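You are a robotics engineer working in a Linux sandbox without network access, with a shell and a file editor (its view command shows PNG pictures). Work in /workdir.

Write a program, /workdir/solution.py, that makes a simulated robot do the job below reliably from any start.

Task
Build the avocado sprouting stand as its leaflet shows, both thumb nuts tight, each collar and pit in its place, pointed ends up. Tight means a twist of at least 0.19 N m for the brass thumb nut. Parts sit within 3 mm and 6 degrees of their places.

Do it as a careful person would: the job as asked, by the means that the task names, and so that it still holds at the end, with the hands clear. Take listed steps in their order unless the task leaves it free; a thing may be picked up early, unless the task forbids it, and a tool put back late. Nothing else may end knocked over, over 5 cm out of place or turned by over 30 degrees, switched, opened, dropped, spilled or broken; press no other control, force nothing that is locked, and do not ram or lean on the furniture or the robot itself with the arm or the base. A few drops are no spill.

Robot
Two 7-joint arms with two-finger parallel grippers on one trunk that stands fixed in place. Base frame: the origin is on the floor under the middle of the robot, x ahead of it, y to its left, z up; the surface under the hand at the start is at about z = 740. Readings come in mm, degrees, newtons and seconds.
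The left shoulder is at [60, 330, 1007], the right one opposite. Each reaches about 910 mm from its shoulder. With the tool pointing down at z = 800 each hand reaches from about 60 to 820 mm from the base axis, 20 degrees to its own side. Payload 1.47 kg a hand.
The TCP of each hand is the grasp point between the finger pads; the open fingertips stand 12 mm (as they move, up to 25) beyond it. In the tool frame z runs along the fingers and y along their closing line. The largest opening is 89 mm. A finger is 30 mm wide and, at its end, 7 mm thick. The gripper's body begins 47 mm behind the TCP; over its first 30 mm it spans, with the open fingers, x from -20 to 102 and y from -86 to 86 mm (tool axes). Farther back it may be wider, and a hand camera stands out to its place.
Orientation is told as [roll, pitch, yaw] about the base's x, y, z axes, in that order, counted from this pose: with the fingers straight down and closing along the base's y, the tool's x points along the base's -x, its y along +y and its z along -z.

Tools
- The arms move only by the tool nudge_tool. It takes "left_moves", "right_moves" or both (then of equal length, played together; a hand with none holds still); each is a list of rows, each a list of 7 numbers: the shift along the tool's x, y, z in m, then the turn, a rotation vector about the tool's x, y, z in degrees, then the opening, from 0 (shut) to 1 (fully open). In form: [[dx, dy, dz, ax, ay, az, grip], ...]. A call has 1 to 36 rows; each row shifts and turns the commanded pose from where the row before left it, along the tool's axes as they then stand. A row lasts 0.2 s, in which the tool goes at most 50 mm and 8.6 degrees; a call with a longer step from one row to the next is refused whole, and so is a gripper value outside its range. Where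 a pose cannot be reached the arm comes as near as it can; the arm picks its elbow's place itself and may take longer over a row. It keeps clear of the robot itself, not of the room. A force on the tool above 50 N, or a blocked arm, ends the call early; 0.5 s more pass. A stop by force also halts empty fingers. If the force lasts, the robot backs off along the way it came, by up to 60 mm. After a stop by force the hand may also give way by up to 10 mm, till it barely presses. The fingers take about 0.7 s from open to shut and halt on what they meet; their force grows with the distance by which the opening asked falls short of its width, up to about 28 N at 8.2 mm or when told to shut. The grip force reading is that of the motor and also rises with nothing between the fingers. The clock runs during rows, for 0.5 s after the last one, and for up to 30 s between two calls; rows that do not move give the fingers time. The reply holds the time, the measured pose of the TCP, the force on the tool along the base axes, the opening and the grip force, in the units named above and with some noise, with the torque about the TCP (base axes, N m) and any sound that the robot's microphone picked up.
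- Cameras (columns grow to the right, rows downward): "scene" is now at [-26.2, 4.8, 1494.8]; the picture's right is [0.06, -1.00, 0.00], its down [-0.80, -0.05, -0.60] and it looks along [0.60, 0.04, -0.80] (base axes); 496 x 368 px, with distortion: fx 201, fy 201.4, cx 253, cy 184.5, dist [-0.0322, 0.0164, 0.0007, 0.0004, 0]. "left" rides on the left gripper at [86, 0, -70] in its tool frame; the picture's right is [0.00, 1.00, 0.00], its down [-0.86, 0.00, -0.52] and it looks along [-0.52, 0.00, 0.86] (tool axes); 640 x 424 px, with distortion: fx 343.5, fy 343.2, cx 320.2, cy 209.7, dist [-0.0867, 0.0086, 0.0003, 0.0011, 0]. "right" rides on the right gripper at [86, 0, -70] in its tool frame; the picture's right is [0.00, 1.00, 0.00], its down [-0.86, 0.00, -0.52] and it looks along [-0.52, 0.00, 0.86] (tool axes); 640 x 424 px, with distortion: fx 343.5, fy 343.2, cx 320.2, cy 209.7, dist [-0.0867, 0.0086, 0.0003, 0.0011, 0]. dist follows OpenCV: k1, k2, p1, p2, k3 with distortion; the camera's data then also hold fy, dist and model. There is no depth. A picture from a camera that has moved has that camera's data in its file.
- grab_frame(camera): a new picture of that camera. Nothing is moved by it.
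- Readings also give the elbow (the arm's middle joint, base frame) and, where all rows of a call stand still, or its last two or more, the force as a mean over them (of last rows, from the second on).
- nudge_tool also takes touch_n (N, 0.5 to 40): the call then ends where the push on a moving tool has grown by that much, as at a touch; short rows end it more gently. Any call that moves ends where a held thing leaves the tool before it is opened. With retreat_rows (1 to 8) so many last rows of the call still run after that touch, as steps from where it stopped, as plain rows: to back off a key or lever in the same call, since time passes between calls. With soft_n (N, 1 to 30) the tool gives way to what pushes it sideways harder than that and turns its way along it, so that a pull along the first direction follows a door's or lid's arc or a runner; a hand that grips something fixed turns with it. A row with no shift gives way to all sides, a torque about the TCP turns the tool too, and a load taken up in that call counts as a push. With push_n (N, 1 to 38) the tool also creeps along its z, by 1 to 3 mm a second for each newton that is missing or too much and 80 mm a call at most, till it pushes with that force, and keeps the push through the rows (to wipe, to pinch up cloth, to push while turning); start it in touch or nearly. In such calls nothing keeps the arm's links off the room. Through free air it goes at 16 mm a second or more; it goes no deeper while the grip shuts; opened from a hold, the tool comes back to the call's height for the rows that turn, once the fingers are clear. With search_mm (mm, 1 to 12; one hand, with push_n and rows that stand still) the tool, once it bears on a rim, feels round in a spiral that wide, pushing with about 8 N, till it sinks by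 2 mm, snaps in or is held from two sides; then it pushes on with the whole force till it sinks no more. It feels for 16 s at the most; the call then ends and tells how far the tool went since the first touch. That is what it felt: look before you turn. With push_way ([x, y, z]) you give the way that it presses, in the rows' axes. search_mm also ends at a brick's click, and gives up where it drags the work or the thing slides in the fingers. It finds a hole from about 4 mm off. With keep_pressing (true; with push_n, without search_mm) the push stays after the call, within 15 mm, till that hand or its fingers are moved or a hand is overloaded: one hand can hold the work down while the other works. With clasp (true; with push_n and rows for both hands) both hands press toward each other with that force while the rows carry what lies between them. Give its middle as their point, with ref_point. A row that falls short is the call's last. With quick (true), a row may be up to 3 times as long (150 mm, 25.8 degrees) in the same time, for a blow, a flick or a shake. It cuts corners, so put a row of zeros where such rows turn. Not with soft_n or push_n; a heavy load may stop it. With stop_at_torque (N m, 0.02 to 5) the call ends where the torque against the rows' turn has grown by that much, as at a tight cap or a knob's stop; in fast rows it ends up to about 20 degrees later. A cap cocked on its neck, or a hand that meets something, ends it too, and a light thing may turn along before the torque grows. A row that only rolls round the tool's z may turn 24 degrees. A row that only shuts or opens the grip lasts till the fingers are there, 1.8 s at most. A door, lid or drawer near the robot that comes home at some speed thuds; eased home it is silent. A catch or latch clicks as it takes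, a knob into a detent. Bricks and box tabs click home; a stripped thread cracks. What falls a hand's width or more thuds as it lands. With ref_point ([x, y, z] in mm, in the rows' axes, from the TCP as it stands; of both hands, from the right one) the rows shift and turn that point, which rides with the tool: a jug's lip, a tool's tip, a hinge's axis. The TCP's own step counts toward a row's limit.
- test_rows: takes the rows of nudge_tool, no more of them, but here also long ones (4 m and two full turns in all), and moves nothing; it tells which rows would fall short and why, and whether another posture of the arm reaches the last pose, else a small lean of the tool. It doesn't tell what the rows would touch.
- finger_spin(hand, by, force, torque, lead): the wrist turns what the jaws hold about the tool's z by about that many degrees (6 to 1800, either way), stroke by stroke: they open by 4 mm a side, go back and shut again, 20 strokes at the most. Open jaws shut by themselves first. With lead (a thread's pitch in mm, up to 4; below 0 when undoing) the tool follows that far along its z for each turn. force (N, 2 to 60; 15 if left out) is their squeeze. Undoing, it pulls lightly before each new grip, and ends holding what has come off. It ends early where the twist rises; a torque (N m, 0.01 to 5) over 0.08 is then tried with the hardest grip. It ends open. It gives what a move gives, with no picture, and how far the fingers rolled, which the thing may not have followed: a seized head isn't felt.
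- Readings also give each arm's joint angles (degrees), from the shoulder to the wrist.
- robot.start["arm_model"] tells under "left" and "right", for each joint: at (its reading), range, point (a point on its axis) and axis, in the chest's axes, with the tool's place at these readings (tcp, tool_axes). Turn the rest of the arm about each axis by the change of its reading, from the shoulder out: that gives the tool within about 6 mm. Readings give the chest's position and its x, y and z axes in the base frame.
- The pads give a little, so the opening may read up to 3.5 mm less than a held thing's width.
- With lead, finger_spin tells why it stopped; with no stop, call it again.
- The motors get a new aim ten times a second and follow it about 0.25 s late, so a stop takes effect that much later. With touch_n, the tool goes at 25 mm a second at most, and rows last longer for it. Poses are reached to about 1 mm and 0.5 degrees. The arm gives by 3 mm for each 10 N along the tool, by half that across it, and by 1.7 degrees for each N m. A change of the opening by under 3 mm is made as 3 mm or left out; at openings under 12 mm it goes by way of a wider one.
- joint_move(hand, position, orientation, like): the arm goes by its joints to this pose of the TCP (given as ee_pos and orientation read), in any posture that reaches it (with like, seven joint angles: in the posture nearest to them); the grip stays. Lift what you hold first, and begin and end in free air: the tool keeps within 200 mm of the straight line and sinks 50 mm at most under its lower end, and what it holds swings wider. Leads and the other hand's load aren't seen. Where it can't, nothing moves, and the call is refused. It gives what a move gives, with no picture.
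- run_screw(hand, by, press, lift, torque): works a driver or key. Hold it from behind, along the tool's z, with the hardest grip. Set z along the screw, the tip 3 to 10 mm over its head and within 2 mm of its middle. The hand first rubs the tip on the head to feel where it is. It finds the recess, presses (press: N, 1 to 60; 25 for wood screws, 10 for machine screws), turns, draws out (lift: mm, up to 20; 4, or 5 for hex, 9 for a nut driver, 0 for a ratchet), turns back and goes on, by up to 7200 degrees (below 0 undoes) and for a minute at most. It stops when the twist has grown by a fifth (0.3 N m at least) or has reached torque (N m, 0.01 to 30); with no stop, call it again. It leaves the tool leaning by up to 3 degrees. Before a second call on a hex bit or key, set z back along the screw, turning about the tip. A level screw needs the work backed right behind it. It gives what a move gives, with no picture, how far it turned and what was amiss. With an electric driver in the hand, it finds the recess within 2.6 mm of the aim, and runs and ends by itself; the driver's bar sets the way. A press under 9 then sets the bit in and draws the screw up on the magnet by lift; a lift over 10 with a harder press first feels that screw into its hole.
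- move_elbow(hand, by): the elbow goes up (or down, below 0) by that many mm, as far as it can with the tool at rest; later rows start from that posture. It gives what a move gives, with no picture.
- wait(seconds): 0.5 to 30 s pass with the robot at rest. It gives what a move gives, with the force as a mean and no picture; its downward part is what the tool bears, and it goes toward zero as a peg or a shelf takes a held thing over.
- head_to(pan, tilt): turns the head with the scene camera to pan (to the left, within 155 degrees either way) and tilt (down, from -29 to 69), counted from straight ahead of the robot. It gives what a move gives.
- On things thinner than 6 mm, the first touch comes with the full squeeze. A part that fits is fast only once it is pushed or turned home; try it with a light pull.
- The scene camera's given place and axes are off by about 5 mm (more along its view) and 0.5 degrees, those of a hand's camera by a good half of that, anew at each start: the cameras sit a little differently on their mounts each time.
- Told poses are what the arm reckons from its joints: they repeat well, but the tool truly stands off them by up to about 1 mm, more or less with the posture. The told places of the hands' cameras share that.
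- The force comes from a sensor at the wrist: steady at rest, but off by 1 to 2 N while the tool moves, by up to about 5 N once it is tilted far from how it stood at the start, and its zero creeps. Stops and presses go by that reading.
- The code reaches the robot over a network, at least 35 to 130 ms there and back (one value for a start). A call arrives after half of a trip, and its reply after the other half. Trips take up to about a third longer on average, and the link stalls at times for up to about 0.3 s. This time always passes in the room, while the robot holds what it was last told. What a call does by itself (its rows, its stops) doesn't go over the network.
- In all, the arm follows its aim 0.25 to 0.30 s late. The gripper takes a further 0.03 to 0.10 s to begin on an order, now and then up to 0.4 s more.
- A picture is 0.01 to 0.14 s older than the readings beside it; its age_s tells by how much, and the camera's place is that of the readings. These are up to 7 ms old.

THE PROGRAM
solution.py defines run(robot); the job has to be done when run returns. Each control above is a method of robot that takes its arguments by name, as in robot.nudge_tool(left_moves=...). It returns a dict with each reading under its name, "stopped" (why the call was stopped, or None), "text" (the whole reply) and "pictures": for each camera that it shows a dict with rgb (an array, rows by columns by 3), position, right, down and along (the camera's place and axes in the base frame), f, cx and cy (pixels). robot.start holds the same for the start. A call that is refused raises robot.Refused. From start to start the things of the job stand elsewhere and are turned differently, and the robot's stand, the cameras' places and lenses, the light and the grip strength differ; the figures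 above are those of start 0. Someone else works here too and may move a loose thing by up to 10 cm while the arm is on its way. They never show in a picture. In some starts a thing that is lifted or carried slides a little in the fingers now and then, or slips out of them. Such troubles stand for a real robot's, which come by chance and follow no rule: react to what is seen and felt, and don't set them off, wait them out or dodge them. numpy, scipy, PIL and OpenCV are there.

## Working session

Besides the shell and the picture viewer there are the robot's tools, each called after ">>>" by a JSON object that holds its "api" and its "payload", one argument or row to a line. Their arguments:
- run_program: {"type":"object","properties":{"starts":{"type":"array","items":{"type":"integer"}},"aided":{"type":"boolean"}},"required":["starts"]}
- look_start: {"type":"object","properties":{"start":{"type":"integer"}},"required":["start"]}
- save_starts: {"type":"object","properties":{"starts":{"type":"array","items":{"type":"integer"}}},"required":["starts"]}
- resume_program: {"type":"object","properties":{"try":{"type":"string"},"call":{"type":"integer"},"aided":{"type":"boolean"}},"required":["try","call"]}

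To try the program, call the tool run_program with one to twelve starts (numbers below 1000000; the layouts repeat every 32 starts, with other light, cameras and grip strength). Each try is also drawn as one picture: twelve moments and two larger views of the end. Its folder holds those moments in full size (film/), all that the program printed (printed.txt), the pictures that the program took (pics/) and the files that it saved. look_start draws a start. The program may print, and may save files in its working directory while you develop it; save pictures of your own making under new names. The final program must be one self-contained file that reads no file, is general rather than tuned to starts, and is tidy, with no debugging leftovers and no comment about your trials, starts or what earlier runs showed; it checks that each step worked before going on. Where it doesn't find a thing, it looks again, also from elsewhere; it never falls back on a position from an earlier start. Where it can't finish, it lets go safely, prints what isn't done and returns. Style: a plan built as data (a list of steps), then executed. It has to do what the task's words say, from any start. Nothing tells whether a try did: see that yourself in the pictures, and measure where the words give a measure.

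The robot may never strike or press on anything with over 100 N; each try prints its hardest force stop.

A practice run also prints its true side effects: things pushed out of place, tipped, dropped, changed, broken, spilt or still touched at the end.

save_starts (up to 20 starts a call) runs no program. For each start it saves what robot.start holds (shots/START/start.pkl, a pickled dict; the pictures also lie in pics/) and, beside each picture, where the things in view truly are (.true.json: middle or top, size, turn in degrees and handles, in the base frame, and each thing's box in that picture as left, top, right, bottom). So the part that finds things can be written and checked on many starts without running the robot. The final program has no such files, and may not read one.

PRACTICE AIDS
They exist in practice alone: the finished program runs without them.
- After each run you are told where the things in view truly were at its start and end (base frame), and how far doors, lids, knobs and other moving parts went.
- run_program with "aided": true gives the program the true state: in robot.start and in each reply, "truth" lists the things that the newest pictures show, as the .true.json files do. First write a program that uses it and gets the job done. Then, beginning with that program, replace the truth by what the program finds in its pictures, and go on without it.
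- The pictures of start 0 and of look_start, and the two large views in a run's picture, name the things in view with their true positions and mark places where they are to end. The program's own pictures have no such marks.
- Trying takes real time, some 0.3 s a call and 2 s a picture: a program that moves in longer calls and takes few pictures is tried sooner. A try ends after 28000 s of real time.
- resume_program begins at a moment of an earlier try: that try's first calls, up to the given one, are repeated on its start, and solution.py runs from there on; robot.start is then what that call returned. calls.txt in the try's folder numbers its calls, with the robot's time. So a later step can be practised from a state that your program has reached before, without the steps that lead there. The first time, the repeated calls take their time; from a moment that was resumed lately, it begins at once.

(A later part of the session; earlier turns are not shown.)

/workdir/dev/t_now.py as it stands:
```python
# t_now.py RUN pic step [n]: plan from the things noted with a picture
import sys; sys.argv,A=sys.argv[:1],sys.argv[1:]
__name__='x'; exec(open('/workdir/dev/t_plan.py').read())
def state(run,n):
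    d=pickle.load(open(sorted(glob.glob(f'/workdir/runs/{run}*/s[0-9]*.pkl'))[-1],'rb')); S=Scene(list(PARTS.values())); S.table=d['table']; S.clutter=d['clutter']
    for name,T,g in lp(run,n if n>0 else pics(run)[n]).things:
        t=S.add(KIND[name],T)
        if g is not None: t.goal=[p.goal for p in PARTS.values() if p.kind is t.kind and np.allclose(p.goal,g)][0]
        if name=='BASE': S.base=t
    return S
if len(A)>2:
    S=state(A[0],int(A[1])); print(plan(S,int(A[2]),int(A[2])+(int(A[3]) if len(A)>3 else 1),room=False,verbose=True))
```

```bash
cd /workdir && cat src/05_sizes.py src/30_models.py
```

```text
# ---------------------------------------------------------------- sizes (mm)
# Each part's frame stands at the middle of its foot, with z along its height.

TABLE = 740.0
BASE_HEIGHT = 22.0
POST_X = 130.0
VASE_X = 78.0
STAKE_SPOT = (39.0, 21.0)
TENON = 15.0
POST_SHOULDER = 73.0
POST_HEIGHT = 92.0
RAIL_THICKNESS = 9.0
RAIL_Z = BASE_HEIGHT - TENON + POST_SHOULDER
RAIL_TOP = RAIL_Z + RAIL_THICKNESS
VASE_Z = 16.0
VASE_HEIGHT = 100.0
BORE = 23.75
SPIGOT = 8.0
COLLAR_HEIGHT = 18.0
COLLAR_Z = VASE_Z + VASE_HEIGHT - SPIGOT
PIT_Z = COLLAR_Z + 4.5
PIT_BELLY = 17.0
PIT_PROFILE = ((-0.4, 3), (0.7, 6.6), (2.9, 10.5), (6, 13.8), (10, 16.3), (14, 17.4), (17, 17.6), (21, 17.2), (26, 15.7),
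               (31, 13.1), (36, 9.4), (40, 5.3), (42.7, 1.5))
STAKE_Z = 6.0
STAKE_LENGTH = 200.0
NUT_TORQUE = 0.25
THREAD = 6.0
PIT_DROP = 0.8
RIM_ROOM = 1.2
TURNING_ROOM = 10.0
SHOVE = 40.0
HOLDER_FLOOR = 5.0
RACK_SEATS = {"bare": (-10.0, 0.0, 48.0), "sprouted": (50.0, 0.0, 48.0), "stake": (86.0, 0.0, 12.0)}

FULL_OPENING = 88.8
ARM_SPAN = 648.9
WRIST_BACK = 246.8
WRIST_ASIDE = 76.0
CAMERA_SEAT = np.array([86.0, 0.0, -70.0])
# ---------------------------------------------------------------- shapes


def finger_reach(opening):
    """How far the fingertips stand beyond the TCP; they swing forward on their links as they close."""
    return math.sqrt(55.0 ** 2 - (opening / 2 - 8.9) ** 2) - 30.0


def finger_pieces(opening, spacing=1e9):
    """The fingers as convex pieces in the tool's frame."""
    tip, inner = finger_reach(opening) - 1.5, opening / 2
    pieces = [lattice((-15, 15), (inner, inner + 7), (tip - 38, tip), spacing),
              lattice((-12, 12), (inner + 7, inner + 13), (tip - 40, tip - 10), spacing),
              lattice((-15, 15), (inner + 3, inner + 20), (tip - 54, tip - 35), spacing),
              lattice((-10, 10), (inner + 16, inner + 34), (tip - 66, tip - 44), 2 * spacing),
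              lattice((-9, 9), (inner + 30, inner + 46), (tip - 84, tip - 56), 2 * spacing)]
    return pieces + [p * (1, -1, 1) for p in pieces]


def drum(radius, low, high, centre=(0.0, 0.0)):
    return np.vstack([ring(radius, low, centre), ring(radius, high, centre)])


def block(half_x, half_y, low, high, centre=(0.0, 0.0)):
    return np.vstack([rectangle(half_x, half_y, low, centre), rectangle(half_x, half_y, high, centre)])


class Solid:
    """An upright cylinder (one half size) or box (two) that the grippers keep clear of."""

    def __init__(self, halves, low, high, seat=np.eye(4)):
        self.halves = np.atleast_1d(np.array(halves, float))
        self.half_height = (high - low) / 2
        self.seat = seat @ frame((0, 0, (low + high) / 2))
        self.corners = moved(self.seat, block(self.halves[0], self.halves[-1], -self.half_height, self.half_height))

    def distance(self, points, pose):
        return float(self.distances(points, pose).min())

    def distances(self, points, pose):
        """How far each point is from this solid; below zero if inside."""
        q = np.abs(moved(inverse(pose @ self.seat), points))
        sides = np.linalg.norm(q[:, :2], axis=1, keepdims=True) if len(self.halves) == 1 else q[:, :2]
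        beyond = np.c_[sides - self.halves, q[:, 2] - self.half_height]
        return np.linalg.norm(np.maximum(beyond, 0), axis=1) + np.minimum(beyond.max(1), 0)

    def cloud(self, spacing=14):
        h = self.half_height
        if len(self.halves) == 2:
            return moved(self.seat, lattice(*[(-half, half) for half in self.halves], (-h, h), spacing))
        rings = [ring(self.halves[0], z, count=4 + int(self.halves[0] / 2)) for z in np.linspace(-h, h, 2 + int(h / 8))]
        return moved(self.seat, np.vstack(rings))


FOREARM = Solid((150, 78), -48, 48, frame((100, 0, 0)))
GRIPPER_SOLIDS = {Solid((24.5, 52), -80, -47, frame((3.5, 0, 0))): 14, Solid((38, 52), -160, -80): 25,
                  Solid((12.5, 20), -120, -82, frame((-45.5, 0, 0))): 14, Solid((18, 16), -100, -62, frame((92, 0, 0))): 14,
                  Solid((18, 6), -122, -92, frame((56, 0, 0))): 16}
GRIPPER_BODY = np.vstack([solid.cloud(spacing) for solid, spacing in GRIPPER_SOLIDS.items()]
                         + [ring(46, z, count=12) for z in (-180, -210, -240, -270)])


@functools.lru_cache(maxsize=None)
def gripper_cloud(opening):
    return np.vstack(finger_pieces(opening, 8) + [GRIPPER_BODY])


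def creases(half_x, half_y, low, high):
    """The twelve edges of a box."""
    foot, top = rectangle(half_x, half_y, low), rectangle(half_x, half_y, high)
    return [loop_edges(foot, "any", 3.0), loop_edges(top, "any", 3.0)] + [
        loop_edges(np.array(ends), "any", 6.0) for ends in zip(foot, top)]


def circle(radius, z, centre=(0.0, 0.0)):
    return loop_edges(ring(radius, z, centre, 72 if radius > 8 else 24), "any", 5.0)


class Kind:
    """What a sort of thing looks like and how it is held.

    pieces: its convex pieces, each with the colour layer that shows it (or None).
    solids: the room that it takes up. foliage: the room that its leaves may take up.
    slices: (height, half sizes) of level cuts through it, to find it by.
    lines: its creases and rims.
    rims: outlines of dark holes in its upper face. bores: (radius, from, to, centre) of holes to see through.
    width: its width between the pads. low: the height on it that the fingers reach down to.
    sides: in how many turns about its axis it is the same (0 if round).
    seen: the least merit of a fit that shows it; glimpsed: the same where it is expected.
    """

    def __init__(self, pieces, solids, slices=(), lines=(), rims=(), bores=(), width=0.0, low=0.0, sides=0, spacing=1.5,
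                 layer=None, foliage=(), seen=0.9, glimpsed=0.9):
        self.pieces, self.slices, self.lines, self.rims, self.bores = pieces, slices, lines, rims, bores
        self.solids = [*solids, *foliage]
        self.width, self.low, self.sides, self.spacing = width, low, sides, spacing
        self.seen, self.glimpsed = seen, glimpsed
        self.layer = layer or pieces[0][1]
        self.height = max(points[:, 2].max() for points, _ in pieces)
        self.core, self.cloud = (np.vstack([solid.cloud() for solid in group]) for group in (solids, self.solids))
        self.middle = PIT_BELLY if self.layer == "pit" else (pieces[0][0][:, 2].min() + pieces[0][0][:, 2].max()) / 2

    @property
    def stands(self):
        """Whether it stands safely on the bare table."""
        return self.layer != "pit" and self.height < 3 * self.width

    def rest(self, posture):
        """Its pose on a level, with its middle over the origin: upright, on its side and pointing along x, or upside down."""
        return frame(((0, 0, 0), (-self.middle, 0, self.width / 2), (0, 0, self.height))[posture], rotation((0, 90 * posture, 0)))

    def settled(self, pose):
        """The pose in which it rests on the table if it nearly does so at this one; else this pose."""
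        posture, middle = posture_of(pose), moved(pose, (0, 0, self.middle))
        rest = flat(*middle[:2], TABLE, heading(pose[:, 2 * (posture == 1)])) @ self.rest(posture)
        near = angle_between(pose[:3, 2], rest[:3, 2]) < 8 and -8 < middle[2] - moved(rest, (0, 0, self.middle))[2] < 3
        return rest if near and self.layer != "pit" and posture else pose

    def reversed(self, pose):
        """The pose with the thing turned end for end in the same room."""
        return pose @ frame((0, 0, 2 * self.middle), rotation((0, 180, 0)))

    def shape(self, pose):
        return [moved(pose, points) for points, _ in self.pieces]

    def outline(self, picture, pose):
        edges = outline_edges(picture, pose, self.pieces, self.spacing)
        eye = moved(inverse(pose), picture.eye)
        for corners in self.rims:
            if eye[2] > corners[0, 2] + 15:
                edges.append(loop_edges(corners, "dark", 1.0, 1.5 if len(corners) == 4 else 0.0))
        for radius, low, high, centre in self.bores:
            bore = loop_edges(ring(radius, high, centre, 48), self.layer, 4.0, inward=False)
            wall_in_view = np.sum((bore.points[:, :2] - centre) * (eye - bore.points)[:, :2], 1) < 0
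            bore.points[wall_in_view, 2] = low
            through = bore.points + (eye - bore.points) * ((low + high - 2 * bore.points[:, 2:]) / (eye[2] - bore.points[:, 2:]))
            edges.append(bore.where(np.linalg.norm(through[:, :2] - centre, axis=1) < radius))
        return edges

    def all_edges(self, picture, pose):
        """Its outline, with the creases and rims that it does not hide itself."""
        edges, eye = self.outline(picture, pose), moved(inverse(pose), picture.eye)
        for line in self.lines:
            sight = line.points + np.geomspace(2, 120, 16)[:, None, None] * unit(eye - line.points)
            depths = np.min([solid.distances(sight.reshape(-1, 3), np.eye(4)) for solid in self.solids], 0)
            edges.append(line.where((depths.reshape(sight.shape[:2]) > -0.5).all(0) | (self.layer == "glass")))
        return edges


def collar_kind(colour):
    return Kind([(drum(28, SPIGOT, COLLAR_HEIGHT), colour), (drum(19.5, 0, SPIGOT), None)],
                [Solid(28, SPIGOT, COLLAR_HEIGHT), Solid(19.5, 0, SPIGOT)], [(15, 27)],
                [circle(28, COLLAR_HEIGHT), circle(28, SPIGOT), circle(22, COLLAR_HEIGHT), circle(19.5, 0), circle(11, 0)],
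                width=56, low=3.5)


def pit_kind(root, stem, leaves):
    """Root and shoot grow crooked, so only their nearer halves count as its outline."""
    pieces = [(np.vstack([ring(radius, z, count=24) for z, radius in PIT_PROFILE]), "pit")]
    solids = [Solid(12, 0, 6), Solid(17.5, 6, 27), Solid(12, 27, 43)]
    if stem:
        pieces += [(drum(2, -root / 2, 0), "root"), (drum(1.8, 43, 43 + stem / 2), "stem"),
                   (drum(2, -root, -root / 2), None), (drum(1.8, 43 + stem / 2, 43 + stem), None)]
        solids += [Solid(4, -root, 0), Solid(4, 43, 43 + stem)]
    if leaves:
        pieces.append((drum(leaves / 2, 43 + stem, 58 + stem), None))
    return Kind(pieces, solids, [(PIT_BELLY, 16)], width=35, foliage=[Solid(leaves, 43 + stem, 63 + stem)] if leaves else [])


def board_kind(half_x, half_y, height, layer="pine", circles=(), **more):
    return Kind([(block(half_x, half_y, 0, height), layer)], [Solid((half_x, half_y), 0, height)], [(height, (half_x, half_y))],
                creases(half_x, half_y, 0, height) + [circle(radius, height, centre) for radius, centre in circles],
                **{"sides": 2, "spacing": 3.0, **more})


VASE_HOLES = [(BORE, (x, 0)) for x in (-VASE_X, 0, VASE_X)]
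LEAFLET_FACE = frame((0, -10, 0), rotation((-28, 0, 0)))
LEAFLET = Kind([(moved(LEAFLET_FACE, block(210, 0.5, 0, 297)), "paper")],
               [Solid((210, 4), 0, 297, LEAFLET_FACE), Solid((140, 70), 0, 100, frame((0, 115, 0)))],
               [(0, (210, 10))], sides=1, spacing=6.0)
REST = board_kind(141, 39, 6)
REST.solids += [Solid((5, 39), 6, 17.5, frame((x, 0, 0))) for x in (-110, 110)]
HOLDER = board_kind(48, 20, 20, width=40, low=8)
RACK = board_kind(100, 25.5, 52, width=51, low=40)
BASE = board_kind(147, 42, BASE_HEIGHT, "walnut", VASE_HOLES, width=84, low=3, sides=1,
                  rims=[rectangle(7.25, 7.25, BASE_HEIGHT, (x, 0)) for x in (-POST_X, POST_X)]
                  + [ring(3.5, BASE_HEIGHT, STAKE_SPOT, 16)])
RAIL = board_kind(145, 30, RAIL_THICKNESS, "walnut", VASE_HOLES + [(3.5, at) for at in (STAKE_SPOT, (-POST_X, 0), (POST_X, 0))],
                  width=60, low=1.5, sides=1, bores=[(radius, 0, RAIL_THICKNESS, centre) for radius, centre in VASE_HOLES])
STAND = Kind([*BASE.pieces, (block(145, 30, RAIL_Z, RAIL_TOP), "walnut")], [*BASE.solids, Solid((145, 30), RAIL_Z, RAIL_TOP)],
             BASE.slices, BASE.lines + [Edges(line.points + RAIL_Z * UP, line.tangents, "any") for line in RAIL.lines[:-2]],
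             bores=[(radius, RAIL_Z, RAIL_TOP, centre) for radius, centre in VASE_HOLES],
             width=62, low=RAIL_Z - 3, sides=1, spacing=3.0)
STAND_ROOM = Solid((147, 36), 0, RAIL_TOP)
POST = Kind([(block(9.8, 9.8, TENON, POST_SHOULDER), "dark"), (block(6.8, 6.8, 1, TENON), "any"),
             (drum(3, POST_SHOULDER, POST_HEIGHT), "any")],
            [Solid((7, 7), 0, TENON), Solid((10, 10), TENON, POST_SHOULDER), Solid(3, POST_SHOULDER, POST_HEIGHT)],
            [(30, 10), (50, 10), (68, 10)], creases(9.8, 9.8, TENON, POST_SHOULDER), width=20, low=48, sides=4, layer="walnut")
NUT = Kind([(np.vstack([drum(12, 3.8, 14.6), ring(11, 16)]), "brass"), (drum(7.3, 0, 4), None)], [Solid(12, 3.8, 16), Solid(7.3, 0, 4)],
           [(12, 12)], [circle(11, 16), circle(3.5, 0)], width=24, low=3.5)
VASE = Kind([(drum(23, 0, VASE_HEIGHT), "glass")], [Solid(23, 0, VASE_HEIGHT)], [(5, 22), (50, 22), (97, 22)],
            [circle(23, VASE_HEIGHT)], width=46, low=78, spacing=2.5)
STAKE = Kind([(drum(3, 0, STAKE_LENGTH), "bamboo")], [Solid(3, 0, STAKE_LENGTH)], [], [circle(3, 0), circle(3, STAKE_LENGTH)],
             width=6, low=176, spacing=2.5, seen=1.15, glimpsed=0.7)
COLLARS = {colour: collar_kind(colour) for colour in ("white", "teal", "yellow")}
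PITS = {"bare": pit_kind(0, 0, 0), "sprouted": pit_kind(26, 24, 0), "leafy": pit_kind(39, 58, 23)}
STOCK = {POST: 2, RAIL: 1, NUT: 2, VASE: 3, STAKE: 1, **dict.fromkeys([*COLLARS.values(), *PITS.values()], 1)}
```

```bash
cd /workdir && cat src/60_scene.py src/80_building.py
```

```text
# ---------------------------------------------------------------- what stands where


class Thing:
    """Something on the table; a part has a goal in the base's frame once it is built in."""

    def __init__(self, kind, pose, doubtful=False):
        self.kind, self.pose, self.home = kind, pose, pose
        self.goal = None
        self.doubtful, self.lost = doubtful, False
        self.bounded = None

    @property
    def movable(self):
        return self.goal is None and self.kind in STOCK and not self.lost

    def bounds(self):
        """The lowest and highest corner of a box around each of its solids."""
        if self.bounded is not self.pose:
            corners = [moved(self.pose, solid.corners) for solid in self.kind.solids]
            self.boxes, self.bounded = [(points.min(0), points.max(0)) for points in corners], self.pose
        return self.boxes


class Scene:
    def __init__(self, places=()):
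        self.places = places
        self.things = []
        self.shadows = []
        self.base = None
        self.table = None
        self.clutter = np.zeros((0, 2))

    def add(self, kind, pose, doubtful=False):
        self.things.append(Thing(kind, pose, doubtful))
        return self.things[-1]

    def loose(self, kind):
        return [thing for thing in self.things if thing.kind is kind and thing.goal is None]

    def riders(self, board):
        """The things that are built into the base or stand in the rack or the posts' holder."""
        if board is self.base:
            return [thing for thing in self.things if thing.goal is not None]
        return [thing for thing in self.things if thing is not board and board.kind in (RACK, HOLDER)
                and board.kind.solids[0].distance(thing.pose[None, :3, 3], board.pose) < -2]

    def forget(self, part):
        """Drop a thing from the scene. With one that stands in the rack, the rack and all in it go: it may have been shifted.

        A part leaves a shadow, which the hands keep clear of till the part is found again or that spot has been looked at.
        """
        loads = [[rack, *self.riders(rack)] for rack in self.loose(RACK)]
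        for thing in next((load for load in loads if part in load), [part]):
            self.things.remove(thing)
            thing.lost = True
            if thing.kind in STOCK:
                self.shadows.append(thing)

    def carry(self, thing, pose):
        """Give a thing a new pose; all that rides on it goes along."""
        change = pose @ inverse(thing.pose)
        for rider in self.riders(thing):
            rider.pose = change @ rider.pose
        thing.pose = pose

    @contextlib.contextmanager
    def carried(self, board, pose):
        """The scene as it would be with a board at another pose."""
        poses = {thing: thing.pose for thing in self.things}
        self.carry(board, pose)
        try:
            yield
        finally:
            for thing, before in poses.items():
                thing.pose = before

    def boards(self, part):
        """The boards near a part that can be slid away from it."""
        near = self.distances(moved(part.pose, [(0, 0, part.kind.middle)]), part, 110.0)
        return [thing for thing, distance in near.items() if thing.kind in (BASE, RACK, HOLDER) and -2 < distance < 110]

    @contextlib.contextmanager
    def filled(self, places):
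        """The scene as it will be once these places are filled."""
        things, self.things = self.things, list(self.things)
        for place in places:
            for part in self.loose(place.kind)[:1]:
                self.things.remove(part)
            self.add(place.kind, self.base.pose @ place.goal).goal = place.goal
        try:
            yield
        finally:
            self.things = things

    def distances(self, points, without=None, within=25.0):
        """How far the points keep from each thing that is near them."""
        x, y, z = np.ascontiguousarray(points.T)
        least, most = points.min(0) - within, points.max(0) + within
        result = {}
        for thing in self.things + self.shadows:
            for solid, (low, high) in zip(thing.kind.solids, thing.bounds()) if thing is not without else ():
                if (high > least).all() and (low < most).all():
                    near = ((z < high[2] + within) & (x > low[0] - within) & (x < high[0] + within)
                            & (y > low[1] - within) & (y < high[1] + within))
                    if near.any():
                        result[thing] = min(result.get(thing, within), solid.distance(points[near], thing.pose))
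        return result

    def clearance(self, points, without=None):
        return min([points[:, 2].min() - TABLE, 25.0, *self.distances(points, without).values()])

    def headroom(self, forearm, without=None):
        """How far a forearm at this pose keeps from all things."""
        corners = moved(forearm, FOREARM.corners)
        least, most = corners.min(0) - 25, corners.max(0) + 25
        return min([25.0] + [FOREARM.distance(moved(thing.pose, thing.kind.cloud), forearm) for thing in self.things + self.shadows
                             if thing is not without and any((high > least).all() and (low < most).all() for low, high in thing.bounds())])

    def inland(self, points):
        """How far the points keep from the table's edge."""
        return min(cv2.pointPolygonTest(self.table, tuple(map(float, point[:2])), True) for point in points)

    def neighbours(self, poses, without):
        """The loose parts near any of these poses, the nearest first."""
        near = self.distances(np.array([pose[:3, 3] + 30 * UP for pose in poses]), without, 130.0)
        return sorted((thing for thing, distance in near.items() if thing.movable and distance < 130), key=near.get)

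    def views(self, pictures, subject, reach=150):
        """The pictures, for finding a thing near where it is known to be."""
        own = (BASE, RAIL) if subject is self.base else ()
        screens = [thing for thing in self.things if thing is not subject and gap(thing.pose, subject.pose) < 400
                   and not (thing.kind in own and thing.goal is not None)]
        return Views(pictures, *[(middle - reach, middle + reach) for middle in subject.pose[:2, 3]], screens)

    def built(self, kind):
        return [thing for thing in self.things if thing.kind is kind and thing.goal is not None]

    def kind_of(self, thing):
        """A thing's kind; the base with its rail on is seen and gripped as the stand."""
        return STAND if thing is self.base and self.built(RAIL) else thing.kind

    def occupant(self, place):
        return next((thing for thing in self.things if thing.goal is place.goal), None)

    def search(self, views, kind, *supposed):
        """The likeliest pose of a part that may have fallen anywhere, also onto the stand or into it, as (pose, merit)."""
        if kind is STAKE and self.built(RAIL):
            pose, merit = views.leaning_stake(self.base.pose)
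            if merit > kind.seen + 0.2:
                return pose, merit
        seats = [self.base.pose @ place.goal for place in self.places if place.kind.layer == kind.layer and not self.occupant(place)]
        for thing in self.things:
            misleading = thing.movable or thing.kind.layer == kind.layer or kind is STAKE
            if misleading and not any(thing.pose is pose for pose in supposed):
                views.hide(thing.kind.shape(thing.pose))
        self.keep_on_table(views)
        poses = [*supposed, *seats, *views.resting_poses(kind, TABLE)]
        views.keep_within(moved(self.base.pose, BASE.solids[0].corners[:4])[:, :2], -5)
        for level in (BASE_HEIGHT, RAIL_TOP)[:1 + len(self.built(RAIL))]:
            poses += views.resting_poses(kind, TABLE + level)
        near = [pose for pose in poses if any(gap(pose, other) < 40 for other in supposed)]
        pose, merit = views.likeliest(kind, near)
        if merit > kind.seen + 0.4:
            return pose, merit
        return max((pose, merit), views.likeliest(kind, [far for far in poses if not any(far is other for other in near)]), key=second)

    def missing(self, kind):
        return STOCK.get(kind, 1) - sum(thing.kind is kind for thing in self.things)

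    def incomplete(self):
        return any(self.missing(kind) > 0 for kind in STOCK)

    def chart(self, pictures):
        """The pictures, for finding things on the table's top in front of the leaflet."""
        views = Views(pictures)
        if self.base is None:
            self.table = views.table_top()
        self.keep_on_table(views)
        for pose in () if self.loose(LEAFLET) else views.find_leaflet():
            for leaflet in (pose, *views.leaflets_beside(pose)):
                self.add(LEAFLET, leaflet)
            self.keep_on_table(views)
        return views

    def keep_on_table(self, views):
        views.keep_within(self.table, -15)
        for leaflet in self.loose(LEAFLET):
            views.hide(LEAFLET.shape(leaflet.pose))
            views.keep_off(leaflet.pose, (-215, 215), (15, 400))

    def take_stock(self, pictures, mirages=None):
        """Find all that is not known yet. Gives the new parts.

        A later search is told what has proved false. It also looks for parts that have fallen over,
        and supposes the rack to hold what it does not show clearly.
        """
        views, known = self.chart(pictures), len(self.things)
        for thing in self.things:
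            if thing.kind is not REST:
                views.hide(thing.kind.shape(thing.pose))

        def note(kind, search):
            for pose in search(self.missing(kind)) if self.missing(kind) > 0 else ():
                if not any(other.kind is kind and gap(pose, other.pose) < 15 for other in mirages or ()):
                    self.add(kind, pose)
                    if kind is not RACK:
                        views.hide(kind.shape(pose))

        def in_rack(kind, seat):
            seats = [frame((*moved(rack.pose, RACK_SEATS[seat])[:2], TABLE + RACK_SEATS[seat][2])) for rack in self.loose(RACK)]
            fits = [Views(pictures).fit(kind, pose, (10, 10, 0.01, 0.01, 0.01, 10)) for pose in seats]
            return best_of(fits, 0.3) or (seats if mirages is not None else [])

        note(RAIL, lambda count: views.find_rail())
        note(POST, lambda count: views.find(POST, TABLE + HOLDER_FLOOR, count))
        posts = [post.pose for post in self.loose(POST)]
        if len(posts) == 2 and gap(*posts) < 65:
            note(HOLDER, lambda count: [flat(*(posts[0] + posts[1])[:2, 3] / 2, TABLE, heading(posts[1][:3, 3] - posts[0][:3, 3]))])
        note(RACK, lambda count: views.find_rack())
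        for name in ("bare", "sprouted"):
            note(PITS[name], lambda count: in_rack(PITS[name], name))
        note(STAKE, lambda count: in_rack(STAKE, "stake"))
        for rack in self.loose(RACK):
            views.hide(RACK.shape(rack.pose))
        note(PITS["leafy"], lambda count: best_of(views.lying_poses(PITS["leafy"]), 0.2))
        for kind in COLLARS.values():
            note(kind, lambda count: views.find(kind))
        note(NUT, lambda count: views.find(NUT, count=count))
        note(REST, lambda count: views.find(REST, yaws=BOARD_YAWS))
        note(VASE, lambda count: views.find(VASE, count=count))
        for kind in () if mirages is None else STOCK:
            note(kind, lambda count: best_of([self.search(self.chart(pictures), kind)], 0.6))
        for rest in self.loose(REST):
            views.hide(REST.shape(rest.pose))
        self.clutter = views.clutter()
        found = [thing for thing in self.things[known:] if thing.movable]
        for part in found:
            part.doubtful = mirages is not None
        return found
# ---------------------------------------------------------------- handling


def next_peck(misses):
    """Where a hole most likely is that was expected at the origin and was not hit at these spots."""
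    spots = np.dstack(np.meshgrid(*[np.arange(-5, 5.1, 0.25)] * 2))
    chance = (1 + np.sum(spots ** 2, 2) / 3) ** -2.5
    for miss in misses:
        chance *= 1 - 0.85 * np.exp(-(np.linalg.norm(spots - miss, axis=2) / 0.85) ** 4)
    return spots.reshape(-1, 2)[ndimage.gaussian_filter(chance, 2.5).argmax()]


class Builder(Lookout):
    """Carries out the steps with both hands."""

    # ---- taking up

    def grasp(self, move):
        """Look at a thing from close by and close the fingers on it."""
        hand, part, stance, grip = move.hand, move.part, move.pick, move.grip
        hand.asked = stance.opening
        self.go(hand, hand.within_reach(shifted(stance.tool, 55 * stance.way), 3))
        shift = self.look_at(hand, part)
        if shift is None:
            raise self.lose(part, "the part is not where it was seen")
        if shift > 8:
            raise Trouble("the part has shifted")
        in_collar = part.kind.layer == "pit" and part.pose[2, 3] > TABLE + COLLAR_Z
        tool = shifted(part.pose @ flat(0, 0, 0, stance.turn) @ grip.tool, RIM_ROOM * in_collar * UP)
        hand.way_out = stance.way
        hand.move(shifted(tool, 40 * stance.way))
        if hand.move(tool, touch_n=6) and hand.pose[2, 3] > tool[2, 3] + 2 or np.linalg.norm((hand.pose - tool)[:3, 3]) > 5:
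            raise self.lose(part, "the hand met something on the way down")
        if (self.look_at(hand, part) or 0) > 4:
            raise Trouble("the part has shifted")
        before, width = hand.pose, self.scene.kind_of(part).width
        hand.set_opening(width - 10)
        if not -5 < hand.opening - width < 3 or gap(hand.pose, before) > 3:
            hand.set_opening(stance.opening)
            raise self.lose(part, "the fingers did not close on the part")

    def take(self, move):
        """Grip a part and see how it lies between the pads."""
        hand, part, stance, grip = move.hand, move.part, move.pick, move.grip
        self.grasp(move)
        pad = hand.pad()
        slip = inverse(pad) @ inverse(hand.pose) @ part.pose @ flat(0, 0, 0, stance.turn) @ grip.tool @ pad
        free = float(part.kind.layer == "pit")
        hand.part, hand.way_out = part, None
        hand.hold = pad @ offset(as_six(slip) * (1, 0, 1, free, 1, free)) @ inverse(pad) @ inverse(grip.tool)
        picture = hand.picture()
        level, agreement = self.measure_hold(hand, picture, 1.5, 0.05, 0.05)
        anyhow, better = self.measure_hold(hand, picture, 4, 5, 6)
        hand.hold = anyhow if better > agreement + 0.25 else hand.hold if picture.flat else level
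        hand.first_sight = self.measure_hold(hand, picture, 0.05, 5, 3)[0]
        part.pose = hand.pose @ hand.hold
        hand.origin = part.pose, stance

    def measure_hold(self, hand, picture, level, down, pitch):
        """Fit the held part to a picture of the hand's own camera, given how far it may have gone between the pads."""
        pad = hand.pad()
        egg = 10.0 if hand.part.kind is PITS["leafy"] else 1.0
        pitch = 0.05 if hand.part.kind is NUT else pitch
        fit = Fit([picture], hand.part.kind.all_edges, lambda x: picture.tool @ pad @ offset(x) @ inverse(pad) @ hand.hold,
                  (level, 0.2, down, 0.15 * egg, pitch, 0.15 * egg)).pin_down(30)
        fit.x *= np.array((1, 0, 1, egg > 1, 1, egg > 1)) * (fit.agreement > 0.25)
        return inverse(picture.tool) @ fit.pose, fit.agreement

    def watch_hold(self, hand, picture):
        """Notice whether the held part has slid in the fingers, by how its picture has changed since it was gripped."""
        cloud = hand.part.kind.cloud
        sunk, agreement = self.measure_hold(hand, picture, 0.05, 5, 3)
        anyhow, better = self.measure_hold(hand, picture, 4, 5, 6)
        if better > agreement + 0.2:
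            hand.hold = hand.first_sight = anyhow
        elif min(np.linalg.norm(moved(sunk, cloud) - moved(hold, cloud), axis=1).mean() for hold in (hand.first_sight, hand.hold)) > 1.2:
            hand.hold, hand.first_sight = sunk @ inverse(hand.first_sight) @ hand.hold, sunk

    def sight_tip(self, hand, picture, height=None):
        """Swing the held stake about the pads till its tip lies where it shows against the rail, at its height or a known one."""
        pose, pad = picture.tool @ hand.hold, (picture.tool @ hand.pad())[:3, 3]
        ahead = unit((picture.eye - pose[:3, 3]) * (1, 1, 0))
        along, across = np.arange(-30, 24, 0.25), np.arange(-6, 6.1, 0.25)
        pixels = picture.pixels(pose[:3, 3] + along[:, None, None] * ahead + across[:, None] * np.cross(ahead, UP))
        straw = picture.sample(picture.layer("straw"), pixels, -1.0)
        line = straw[:, len(across) // 2]
        end = int(np.argmax(line < 0.13))
        if end > 24 and straw[end - 24:end + 8].min() > -0.5:
            middle = round(np.average(np.arange(len(across)), weights=np.maximum(straw[end - 20] - 0.12, 0)))
            tip = picture.on_level(pixels[end - 8, middle], pose[2, 3] if height is None else height)
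            top = moved(pose, (0, 0, (pad - pose[:3, 3]) @ pose[:3, 2]))
            hand.hold = inverse(picture.tool) @ frame(tip, swing(pose[:3, 2], top - tip) @ pose[:3, :3])

    # ---- setting down

    def hover(self, hand, pose, aside=0.0):
        """Carry the held part over a pose and see how it is held by now. Gives the picture."""
        rise = max(self.planner.rise(hand.part, pose), 20)
        self.go(hand, shifted(pose @ inverse(hand.hold), (-aside, 0, rise)))
        picture = hand.picture()
        if hand.part.kind is not STAKE:
            self.watch_hold(hand, picture)
        return picture

    def lower(self, hand, seat, depth, push, slack=2.5):
        """Lower the held part to its seat and peck about on each rim that it meets. Gives whether it got there."""
        aim, height, misses, pivot = seat, depth, [], None
        for _ in range(16):
            tool = aim @ inverse(hand.hold)
            above = shifted(tool, (height + 4) * UP)
            corner = shifted(hand.aim, (above[2, 3] - hand.aim[2, 3]) * UP) if misses else shifted(above, (hand.aim[2, 3] - above[2, 3]) * UP)
            self.check_grip(hand, hand.play(hand.line(hand.aim, corner, 20.0) + hand.line(corner, above, 20.0)))
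            self.check_grip(hand, hand.move(shifted(tool, -6 * UP), 2.0, touch_n=push))
            part = hand.pose @ hand.hold
            before, height = height, part[2, 3] - seat[2, 3]
            if height < slack:
                return True
            if height < before - 12 and hand.part.kind in (VASE, STAKE):
                misses, pivot = [], moved(part, (0, 0, depth - height - RAIL_THICKNESS / 2))
            if hand.part.kind is STAKE and -2.5 < part[2, 3] - TABLE - RAIL_TOP < 12:
                self.sight_tip(hand, hand.picture(), TABLE + RAIL_TOP)
                part, height = hand.pose @ hand.hold, depth
            misses.append(part[:2, 3] - seat[:2, 3])
            aim = shifted(seat, (*next_peck(misses), 0))
            if pivot is not None:
                aim[:3, :3] = swing(seat[:3, 2], pivot - aim[:3, 3] - height * UP) @ seat[:3, :3]
        return False

    def poise(self, hand, seat):
        """Bring the held pit just over its seat, so exactly that it will not roll as it drops in. Gives whether it got there."""
        tool = shifted(seat, PIT_DROP * UP) @ inverse(hand.hold)
        hand.move(shifted(tool, (hand.aim[2, 3] - tool[2, 3]) * UP))
        touched = hand.move(shifted(tool, 5 * UP), 4.0, touch_n=4)
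        self.check_grip(hand, touched)
        for attempt in range(0 if touched else 12):
            self.check_grip(hand, hand.play([shifted(tool, 5 * UP), shifted(tool, 2 * UP), tool]))
            if gap(hand.pose @ hand.hold @ frame((0, 0, PIT_BELLY)), seat) < 0.22 + 0.035 * attempt:
                return True
        return False

    def let_go(self, hand, stance):
        part, hand.part = hand.part, None
        part.pose = hand.pose @ hand.hold
        hand.set_opening(stance.opening)
        hand.way_out = stance.way
        self.withdraw(hand)

    def withdraw(self, hand):
        if hand.way_out is not None:
            hand.move(hand.within_reach(shifted(hand.aim, 55 * hand.way_out), 3), 20.0)
            hand.way_out = None

    def set_down(self, hand, pose, stance):
        """Put the held part on the table, or back where it came from."""
        part = hand.part
        self.hover(hand, pose)
        depth = self.planner.rise(part, pose) + TURNING_ROOM
        self.lower(hand, shifted(pose, -TURNING_ROOM * UP), depth, 3, slack=TURNING_ROOM + 8)
        self.let_go(hand, stance)
        part.pose = frame((*part.pose[:2, 3], pose[2, 3]), pose[:3, :3])
        part.doubtful = max(tilt(pose), tilt(hand.origin[0])) > 2 or not part.kind.stands

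    def tighten(self, hand):
        """Run the held nut down its stud till the twist rises, and let go of it."""
        wrist, nut, tight = hand.joints[6], hand.part, False
        nut.pose, hand.part, hand.way_out, hand.asked = hand.pose @ hand.hold, None, UP, 50
        for _ in range(5):
            stopped = self.link.call("finger_spin", hand=hand.name, by=1800, force=25, torque=NUT_TORQUE, lead=1.0)["stopped"]
            if stopped:
                tight = "twist" in stopped
                break
        hand.aim = hand.pose
        hand.set_opening(50)
        self.withdraw(hand)
        back = (hand.joints[6] - wrist) * hand.side
        hand.play([hand.aim @ flat(0, 0, 0, back * share) for share in (0.25, 0.5, 0.75, 1)])
        if not tight:
            nut.doubtful = self.scene.base.doubtful = True
            raise Trouble("the nut does not get tight")

    def bring_in(self, move, place):
        """Bring the held part into its place."""
        hand = move.hand

        def seat():
            return self.scene.base.pose @ place.goal @ flat(0, 0, place.thread, move.place.turn)

        for _ in range(3):
            self.pull_out(hand)
            picture = self.hover(hand, seat(), 75.0 * (place.kind is RAIL))
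            if not self.measure_stand([picture]) and not self.stand_just_found:
                self.scene.base.doubtful = True
                raise Trouble("the stand is not where it was")
            if place.kind is STAKE:
                self.sight_tip(hand, picture)
            if place.kind.layer == "pit":
                if self.poise(hand, self.measure_collar(place.goal, [picture]) @ flat(0, 0, 0, move.place.turn)):
                    return
            elif self.lower(hand, seat(), place.depth, place.push, place.slack):
                return
        raise Trouble("the part does not go into its place")

    def put_in(self, move, place):
        """Put a part in its place, let go of it and see that it sits right. A nut may be on its stud already."""
        hand, part = move.hand, move.part
        self.take(move)
        seat = self.scene.base.pose @ place.goal
        if not (place.thread and gap(part.pose, seat) < 3 and part.pose[2, 3] < seat[2, 3] + place.thread + 1):
            self.bring_in(move, place)
        if place.thread:
            self.tighten(hand)
        else:
            self.let_go(hand, move.place)
        part.goal, self.stand_just_found = place.goal, False
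        self.confirm(part, place.lean, hand)

    def slide(self, move):
        """Grip a board and slide it over the table. What lay against it may roll."""
        hand, board = move.hand, move.part
        step, lying = (move.goal - board.pose)[:3, 3], self.scene.neighbours([board.pose @ frame((x, 0, 0)) for x in (-90, 0, 90)], board)
        self.grasp(move)
        start = hand.pose
        hand.move(shifted(hand.aim, step), 4.0, touch_n=15)
        self.scene.carry(board, shifted(board.pose, (hand.pose - start)[:3, 3] * (1, 1, 0)))
        for part in lying:
            part.doubtful |= tilt(part.pose) > 45
        hand.set_opening(move.place.opening)
        hand.way_out = move.place.way
        self.withdraw(hand)
        if self.look_at(hand, board) is None:
            raise self.lose(board, "the board is not where it was slid to")

    def put_aside(self, move):
        """Carry out a move that does not end in a place of the stand."""
        if not move.part.movable:
            return self.slide(move)
        self.take(move)
        self.pull_out(move.hand)
        self.set_down(move.hand, move.goal @ flat(0, 0, 0, move.place.turn), move.place)

    def pull_out(self, hand):
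        """Lift the held part till it is free; a tall one that leans in a hole comes out along its axis."""
        pose = hand.pose @ hand.hold
        way = pose[:3, 2] if tilt(pose) < 30 and hand.part.kind.height > 60 else UP
        self.check_grip(hand, hand.move(shifted(hand.aim, self.planner.rise(hand.part, pose) * way), 12.0))

    def recover(self):
        """Get the hands free; a part that one of them still holds goes back to where it came from."""
        for hand in self.hands:
            if hand.part:
                with contextlib.suppress(Trouble):
                    self.pull_out(hand)
                    self.set_down(hand, *hand.origin)
            if hand.part:
                hand.move(shifted(hand.aim, (TABLE - moved(hand.pose @ hand.hold, hand.part.kind.cloud)[:, 2].min() - 5) * UP), touch_n=3)
                hand.part.doubtful = True
                self.let_go(hand, hand.origin[1])
            self.withdraw(hand)

    # ---- whole steps

    def persist(self, attempt):
        """Repeat an attempt till it tells that the step is done; after each trouble the hands are freed first."""
        troubles = []
        for _ in range(30):
            try:
                if self.scene.base.doubtful:
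                    self.find_stand()
                if attempt():
                    return
            except MISHAPS as trouble:
                troubles.append(str(trouble))
                self.recover()
                if troubles.count(troubles[-1]) > 7:
                    break
        raise Trouble(troubles[-1] if troubles else "the part is never free to be put in")

    def make_room(self):
        """Put aside the parts that the growing stand would hem in."""

        def attempt():
            self.look_for(self.scene.places[0].kind)
            move = self.planner.room_making(self.scene.places)
            if move:
                self.put_aside(move)
            return not move

        self.persist(attempt)

    def build_in(self, place):
        """Get a part of the right kind into a place, in as many moves as that takes."""

        def attempt():
            if self.scene.occupant(place):
                self.confirm(self.scene.occupant(place), place.lean)
                return True
            self.look_for(place.kind)
            parts = self.scene.loose(place.kind)
            move = self.planner.next_move(parts, self.scene.base.pose @ place.goal, place.kind is NUT)
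            if not move:
                for part in parts + self.scene.neighbours([part.pose for part in parts], None)[:len(parts) + 2]:
                    part.doubtful = True
                raise Trouble("no hand can get at the part")
            if move.final:
                self.put_in(move, place)
            else:
                self.put_aside(move)
            return move.final

        self.persist(attempt)

    def check_all(self, places):
        """Look at these places once more and put back in what has come out of its place."""
        for place in places:
            try:
                self.confirm(self.scene.occupant(place), 5.5)
            except Trouble:
                self.build_in(place)

    def clear_off(self):
        self.recover()
        for hand in self.hands:
            self.park(hand)
```

```bash
cd /workdir && cat dev/t_fuzz.py dev/t_plan.py dev/x_drop.py && cat src/90_plan.py
```

```text
# t_fuzz.py KINDS first count [-v]: random falls, planned offline. Failures are drawn to pics/m.png
import sys; sys.argv,B=sys.argv[:1],sys.argv[1:]
exec(open('/workdir/dev/t_now.py').read())
STEPS=dict(POST=(0,1),NUT=(3,4),VASE=(5,6,7),COLLAR=(8,9,10),PIT=(11,12),LEAFY=(13,),STAKE=(14,))
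def saved(f):
    d=pickle.load(open(f,'rb')); S=Scene(list(PARTS.values())); S.table=d['table']; S.clutter=d['clutter']
    for n,v in d['things']:
        t=S.add(KIND[n],v['pose']); t.home=v.get('home',t.pose)
        if v['goal'] is not None: t.goal=[p.goal for p in PARTS.values() if p.kind is t.kind and np.allclose(p.goal,v['goal'])][0]
        if n=='BASE': S.base=t
    return S
RUNS=[r for r in sorted(glob.glob('/workdir/runs/01[89]*')+glob.glob('/workdir/runs/02[01]*')) if os.path.exists(r+'/s05.pkl')]
def case(name,seed):
    g=np.random.default_rng([seed,len(name)])
    while True:
        step=int(g.choice(STEPS[name])); f=f'{g.choice(RUNS)}/s{step:02d}.pkl'
        if not os.path.exists(f): continue
        S=saved(f); place=S.places[step]; k=place.kind
        if S.occupant(place) or len(S.loose(k))!=sum(p.kind is k for p in S.places[step:]): continue
        part=S.loose(k)[g.integers(len(S.loose(k)))]
        a,b=part.pose[:3,3],(S.base.pose@place.goal)[:3,3]; at=a+(b-a)*(g.random() if g.random()<.35 else 0)
        u=g.random(); post='up' if k.height<30 and u<.3 else 'down' if k.height<30 and u<.9 else 'side'
        T={'up':np.eye(4),'down':frame((0,0,k.height),rotation((180,0,0))),'side':k.rest(1)}[post]
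        for _ in range(60):
            P=flat(*(at[:2]+g.normal(0,35,2)),TABLE,g.uniform(0,360))
            if min(S.distances(moved(P@T,k.core)+2.5*UP,part).values(),default=9)>1: break
        else: continue
        way=compass(g.uniform(0,360)) if post!='side' or k.layer=='pit' else P[:3,1]*g.choice([-1,1])
        for d in range(int(g.exponential(70 if k is not POST else 20))):
            Q=shifted(P,way)
            if min(S.distances(moved(Q@T,k.core)+2.5*UP,part).values(),default=9)<0.3 or S.inland(Q[None,:3,3])<30: break
            P=Q
        part.pose=P@T
        return S,part,step,post
def solve(S,part,step):
    PL=Planner(S,[Hand(L0,'left',1),Hand(L0,'right',-1)]); out=[]; t0=time.time()
    for pl in S.places[step:]:
        if pl.kind is not part.kind: break
        for _ in range(7):
            m=PL.next_move(S.loose(pl.kind),S.base.pose@pl.goal,pl.kind is NUT)
            if not m: return False,' '.join(out)+' [%.0fs]'%(time.time()-t0)
            r=do(PL,m); out.append(desc(m)+r)
            if m.final: m.part.goal=pl.goal; break
            if m.part.kind.height<30 and m.goal[2,3]>745 and m.part.movable: m.part.pose=shifted(m.goal,(TABLE-moved(m.goal,m.part.kind.core)[:,2].min())*UP)
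        else: return False,'LOOP '+' '.join(out)
    return 'NOROUTE' not in ' '.join(out),' '.join(out)+' [%.0fs]'%(time.time()-t0)
def mapped(S,part,label,half=200,px=380):
    im=np.full((px,px,3),255,np.uint8); c=moved(part.pose,(0,0,part.kind.middle))
    f=lambda P:np.c_[px/2-(P[:,1]-c[1])*px/2/half,px/2-(P[:,0]-c[0])*px/2/half].astype(np.int32)
    cv2.polylines(im,[f(S.table)],True,(150,150,150))
    for t in sorted(S.things,key=lambda t:t.pose[2,3]):
        for s in t.kind.solids: cv2.polylines(im,[cv2.convexHull(f(moved(t.pose,s.cloud(6))))],True,(0,0,255) if t is part else (0,0,0) if not t.movable else (200,100,0))
    cv2.putText(im,f'{label} {c[0]:.0f},{c[1]:.0f}',(4,14),0,.45,(0,0,255)); cv2.rectangle(im,(0,0),(px-1,px-1),(0,200,0)); return im
def one(a):
    name,seed=a; S,part,step,post=case(name,seed); im=mapped(S,part,f'{name}{seed} {post}'); c=moved(part.pose,(0,0,part.kind.middle))
    ok,txt=solve(S,part,step); return name,seed,ok,f'{name}{seed} {post} {c[:2].round()} {txt}',im
__name__='__main__'; one.__module__='__main__'
if B:
    import multiprocessing as mp
    todo=[(n,s) for n in B[0].split(',') for s in ([int(x) for x in B[1].split(',') if x] if ',' in B[1] else range(int(B[1]),int(B[1])+int(B[2])))]
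    with mp.Pool(os.cpu_count()) as P: R=P.map(one,todo,1)
    for r in R:
        if not r[2] or '-v' in B: print('ok  ' if r[2] else 'FAIL',r[3])
    for n in B[0].split(','): print(n,sum(r[2] for r in R if r[0]==n),'of',sum(r[0]==n for r in R))
    bad=[r[4] for r in R if not r[2]][:16]
    if bad: tile(bad,4)
# t_plan.py layouts.. : plan whole job on truth scenes (both leafy directions)
exec(open('/workdir/dev/env.py').read())
NAME={id(v):k for k,v in KIND.items()}
class L0:
    reply={f'{h}_{k}':v for h,sg in(('left',1),('right',-1)) for k,v in (('ee_pos',[412,330*sg,1046]),('orientation',[0,31,180]),('gripper_width',88.8))}
def truth_scene(s,sign=0):
    L=layout(s); S=Scene(); S.table=np.array([[235,-590],[1000,-590],[1000,650],[235,650]],np.float32)
    for t in L:
        n=t['name']; x,y,z=t['centre']; F=flat(x,y,TABLE,t['yaw'])
        if n=='sprouting stand base': S.base=S.add(BASE,F)
        elif n=='stand post': S.add(POST,shifted(F,5*UP))
        elif n=='vase rail': S.add(RAIL,shifted(F,(z-744.5+1)*UP))
        elif n=='glass vase': S.add(VASE,F)
        elif 'collar' in n: S.add(COLLARS[n.split()[0]],F)
        elif 'nut' in n: S.add(NUT,F)
        elif n=='rail rest': S.add(REST,F)
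        elif n.startswith('bare'):
            R=S.add(RACK,F@frame((10,0,0))).pose
            for k,nm in((PITS['bare'],'bare'),(PITS['sprouted'],'sprouted'),(STAKE,'stake')): S.add(k,R@frame(RACK_SEATS[nm]))
        elif n.startswith('leafy'):
            d=compass(t['yaw']-90+180*sign); S.add(PITS['leafy'],frame(np.array([x,y,max(z,757.5)])-41*d,swing(UP,d)))
    P=[p.pose for p in S.loose(POST)]
    if len(P)==2: S.add(HOLDER,flat(*(P[0]+P[1])[:2,3]/2,TABLE,heading(P[1][:3,3]-P[0][:3,3])))
    for y in (0,60,120,180,-60,-120):
        T=flat(798,S.base.pose[1,3]+y,TABLE,-90)
        if S.clearance(moved(T,LEAFLET.cloud)+[0,0,10])>2: S.add(LEAFLET,T); break
    return S
def desc(m): return f"{NAME[id(m.part.kind)][:4]}{'' if m.final else '>T'}:{m.hand.name[0]}{tool_angles(m.pick.tool[:3,:3])[1]:.0f}/{tool_angles(m.place.tool[:3,:3])[1]:.0f}c{m.cost:.0f}"
def do(PL,m):
    if m.part.kind in (RACK,BASE,HOLDER):
        d=(m.goal-m.part.pose)[:2,3].round(); PL.scene.carry(m.part,m.goal); return str(d)
    h=m.hand; h.aim=shifted(m.pick.tool,PL.rise(m.part,m.part.pose)*UP); h.part=m.part; h.hold=inverse(m.grip.tool); h.asked=m.part.kind.width; L0.reply[h.name+'_gripper_width']=h.asked
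    try: PL.route(h,shifted(m.place.tool,PL.rise(m.part,m.goal)*UP)); r=''
    except Trouble: r='NOROUTE'
    h.part=None; m.part.pose=m.goal; return r
def plan(S,first=0,last=99,room=True,verbose=False):
    PL=Planner(S,[Hand(L0,'left',1),Hand(L0,'right',-1)]); out=[]; places=list(PARTS.values()); t0=time.time(); slow=0
    for _ in range(4*room):
        m=PL.room_making(places)
        if not m: break
        out.append('ROOM '+desc(m)+do(PL,m))
    for pl in places[first:last]:
        if not S.loose(pl.kind): out.append('no'+NAME[id(pl.kind)]); S.add(pl.kind,S.base.pose@pl.goal).goal=pl.goal; continue
        for _ in range(5):
            t1=time.time(); m=PL.next_move(S.loose(pl.kind),S.base.pose@pl.goal,pl.kind is NUT); slow=max(slow,time.time()-t1)
            if not m: out.append('FAIL '+NAME[id(pl.kind)]); p=S.loose(pl.kind)[0]; p.pose=S.base.pose@pl.goal; p.goal=pl.goal; break
            r=do(PL,m)
            if verbose or r or m.cost>45 or not m.final and m.part.kind is not NUT: out.append(desc(m)+r)
            if m.final: m.part.goal=pl.goal; break
            if tilt(m.goal)>45 and m.part.kind.height<30 or m.goal[2,3]>745 and m.part.kind.stands: m.part.pose=shifted(m.goal,-TURNING_ROOM*UP)
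        else: out.append('LOOP')
    return ' '.join(out)+' [%.0fs max %.0f]'%(time.time()-t0,slow)
def real_scene(s):
    for f in sorted(glob.glob('/workdir/runs/01[4-9]*/s00.pkl')+glob.glob('/workdir/runs/0[2-9]*/[rs]00.pkl')+glob.glob('/workdir/scenes/*/s00.pkl')):
        if int(f.split('start')[-1].split('/')[0])%32==s:
            d=pickle.load(open(f,'rb')); S=Scene(); S.table=d['table']
            for n,v in d['things']:
                t=S.add(KIND[n],v['pose'])
                if n=='BASE': S.base=t
            return S
if __name__=='__main__':
  for s in map(int,sys.argv[1:]):
        S=real_scene(s); print(s,'R' if S else 'T',plan(S or truth_scene(s,0)),flush=True)
# practice only: open the fingers in mid-carry now and then; go on after a failed step
_D={'rng':None,'done':set(),'p':globals().get('DROP',{})}
_travel=Lookout.travel
def travel(self,hand,goal):
    if _D['rng'] is None: _D['rng']=np.random.default_rng(int(abs(self.link.robot.start['left_ee_pos'][0]*10+self.scene.base.pose[0,3]*7)) if self.scene.base else None) if self.scene.base else None
    if hand.part and _N.get('step') not in _D['done'] and 'step' in _N and hand.part.kind is list(PARTS.values())[_N['step']].kind:
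        _D['done'].add(_N['step']); g=_D['rng']
        if g.random()<_D['p'].get(NAME[id(hand.part.kind)],_D['p'].get('*',0.4)):
            start=hand.aim; path=self.planner.route(hand,goal); up=[i for i,p in enumerate(path) if p[2,3]>start[2,3]+60] or [len(path)//2]
            k=up[0] if g.random()<.6 else int(g.integers(up[0],max(up[0]+1,len(path)-1)))
            if not hand.play(path[:k+1]):
                log('DROP',NAME[id(hand.part.kind)],(hand.pose@hand.hold)[:3,3]); w=hand.asked; hand.set_opening(w+22); hand.set_opening(max(w,0))
            self.check_grip(hand,'left the tool')
    return _travel(self,hand,goal)
Lookout.travel=travel
_bi=Builder.build_in; _BAD=set()
def build_in(self,place):
    i=list(PARTS.values()).index(place)
    if (i in range(8,14) and (i-3 in _BAD)) or (i>2 and _BAD&{0,1,2}) or (i==2 and _BAD&{0,1}): _BAD.add(i); return
    try: _bi(self,place)
    except Trouble as e: log('GAVEUP',i,e); print('GAVEUP',i,e); _BAD.add(i)
Builder.build_in=build_in
_ca=Builder.check_all
Builder.check_all=lambda s,P:_ca(s,[p for p in P if s.scene.occupant(p)])
# ---------------------------------------------------------------- the plan


class Place:
    """Where a part belongs, in the base's frame.

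    depth: how far it goes down from where it can first meet a rim. push: the force that ends its way down.
    slack: how near to its seat it has to get. thread: how much further it is screwed. lean: how aslant it may look there.
    """

    def __init__(self, kind, spot, depth=0.0, push=0.0, slack=2.5, thread=0.0, lean=5.5):
        self.kind, self.goal, self.depth, self.push = kind, frame(spot), depth, push
        self.slack, self.thread, self.lean = slack, thread, lean


ENDS = {"NEW": -POST_X, "IN LEAF": POST_X}
LABELS = {"NEW": -VASE_X, "SPROUTED": 0.0, "IN LEAF": VASE_X}
PIT_PLACES = {f"the {name} pit": Place(kind, (x, 0, PIT_Z), lean=4.3) for (name, kind), x in zip(PITS.items(), LABELS.values())}
PARTS = {
    **{f"the post at the {end} end": Place(POST, (x, 0, BASE_HEIGHT - TENON), TENON, 10) for end, x in ENDS.items()},
    "the rail": Place(RAIL, (0, 0, RAIL_Z), POST_HEIGHT - POST_SHOULDER, 3),
    **{f"the thumb nut at the {end} end": Place(NUT, (x, 0, RAIL_TOP), 5, 4, thread=THREAD, lean=12) for end, x in ENDS.items()},
    **{f"the vase at {label}": Place(VASE, (x, 0, VASE_Z), RAIL_TOP - VASE_Z, 5) for label, x in LABELS.items()},
    **{f"the {name} collar": Place(kind, (x, 0, COLLAR_Z), SPIGOT + 2, 5) for (name, kind), x in zip(COLLARS.items(), LABELS.values())},
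    **PIT_PLACES,
    "the stake": Place(STAKE, (*STAKE_SPOT, STAKE_Z), RAIL_TOP - STAKE_Z, 3, slack=4),
}

PLAN = [
    ("finding the base and the parts", Builder.survey, ()),
    ("making room around the base", Builder.make_room, ()),
    *[(name, Builder.build_in, (place,)) for name, place in PARTS.items()],
    ("the last check", Builder.check_all, (list(PIT_PLACES.values()),)),
]


def run(robot):
    builder = Builder(robot, list(PARTS.values()))
    pending = list(PLAN)
    try:
        while pending:
            _, action, arguments = pending[0]
            action(builder, *arguments)
            pending.pop(0)
        print("The stand is built.")
    except MISHAPS as trouble:
        print(f"Stopped because {trouble}. Not done: {', '.join(name for name, _, _ in pending)}.")
    finally:
        with contextlib.suppress(*MISHAPS):
            builder.clear_off()
```

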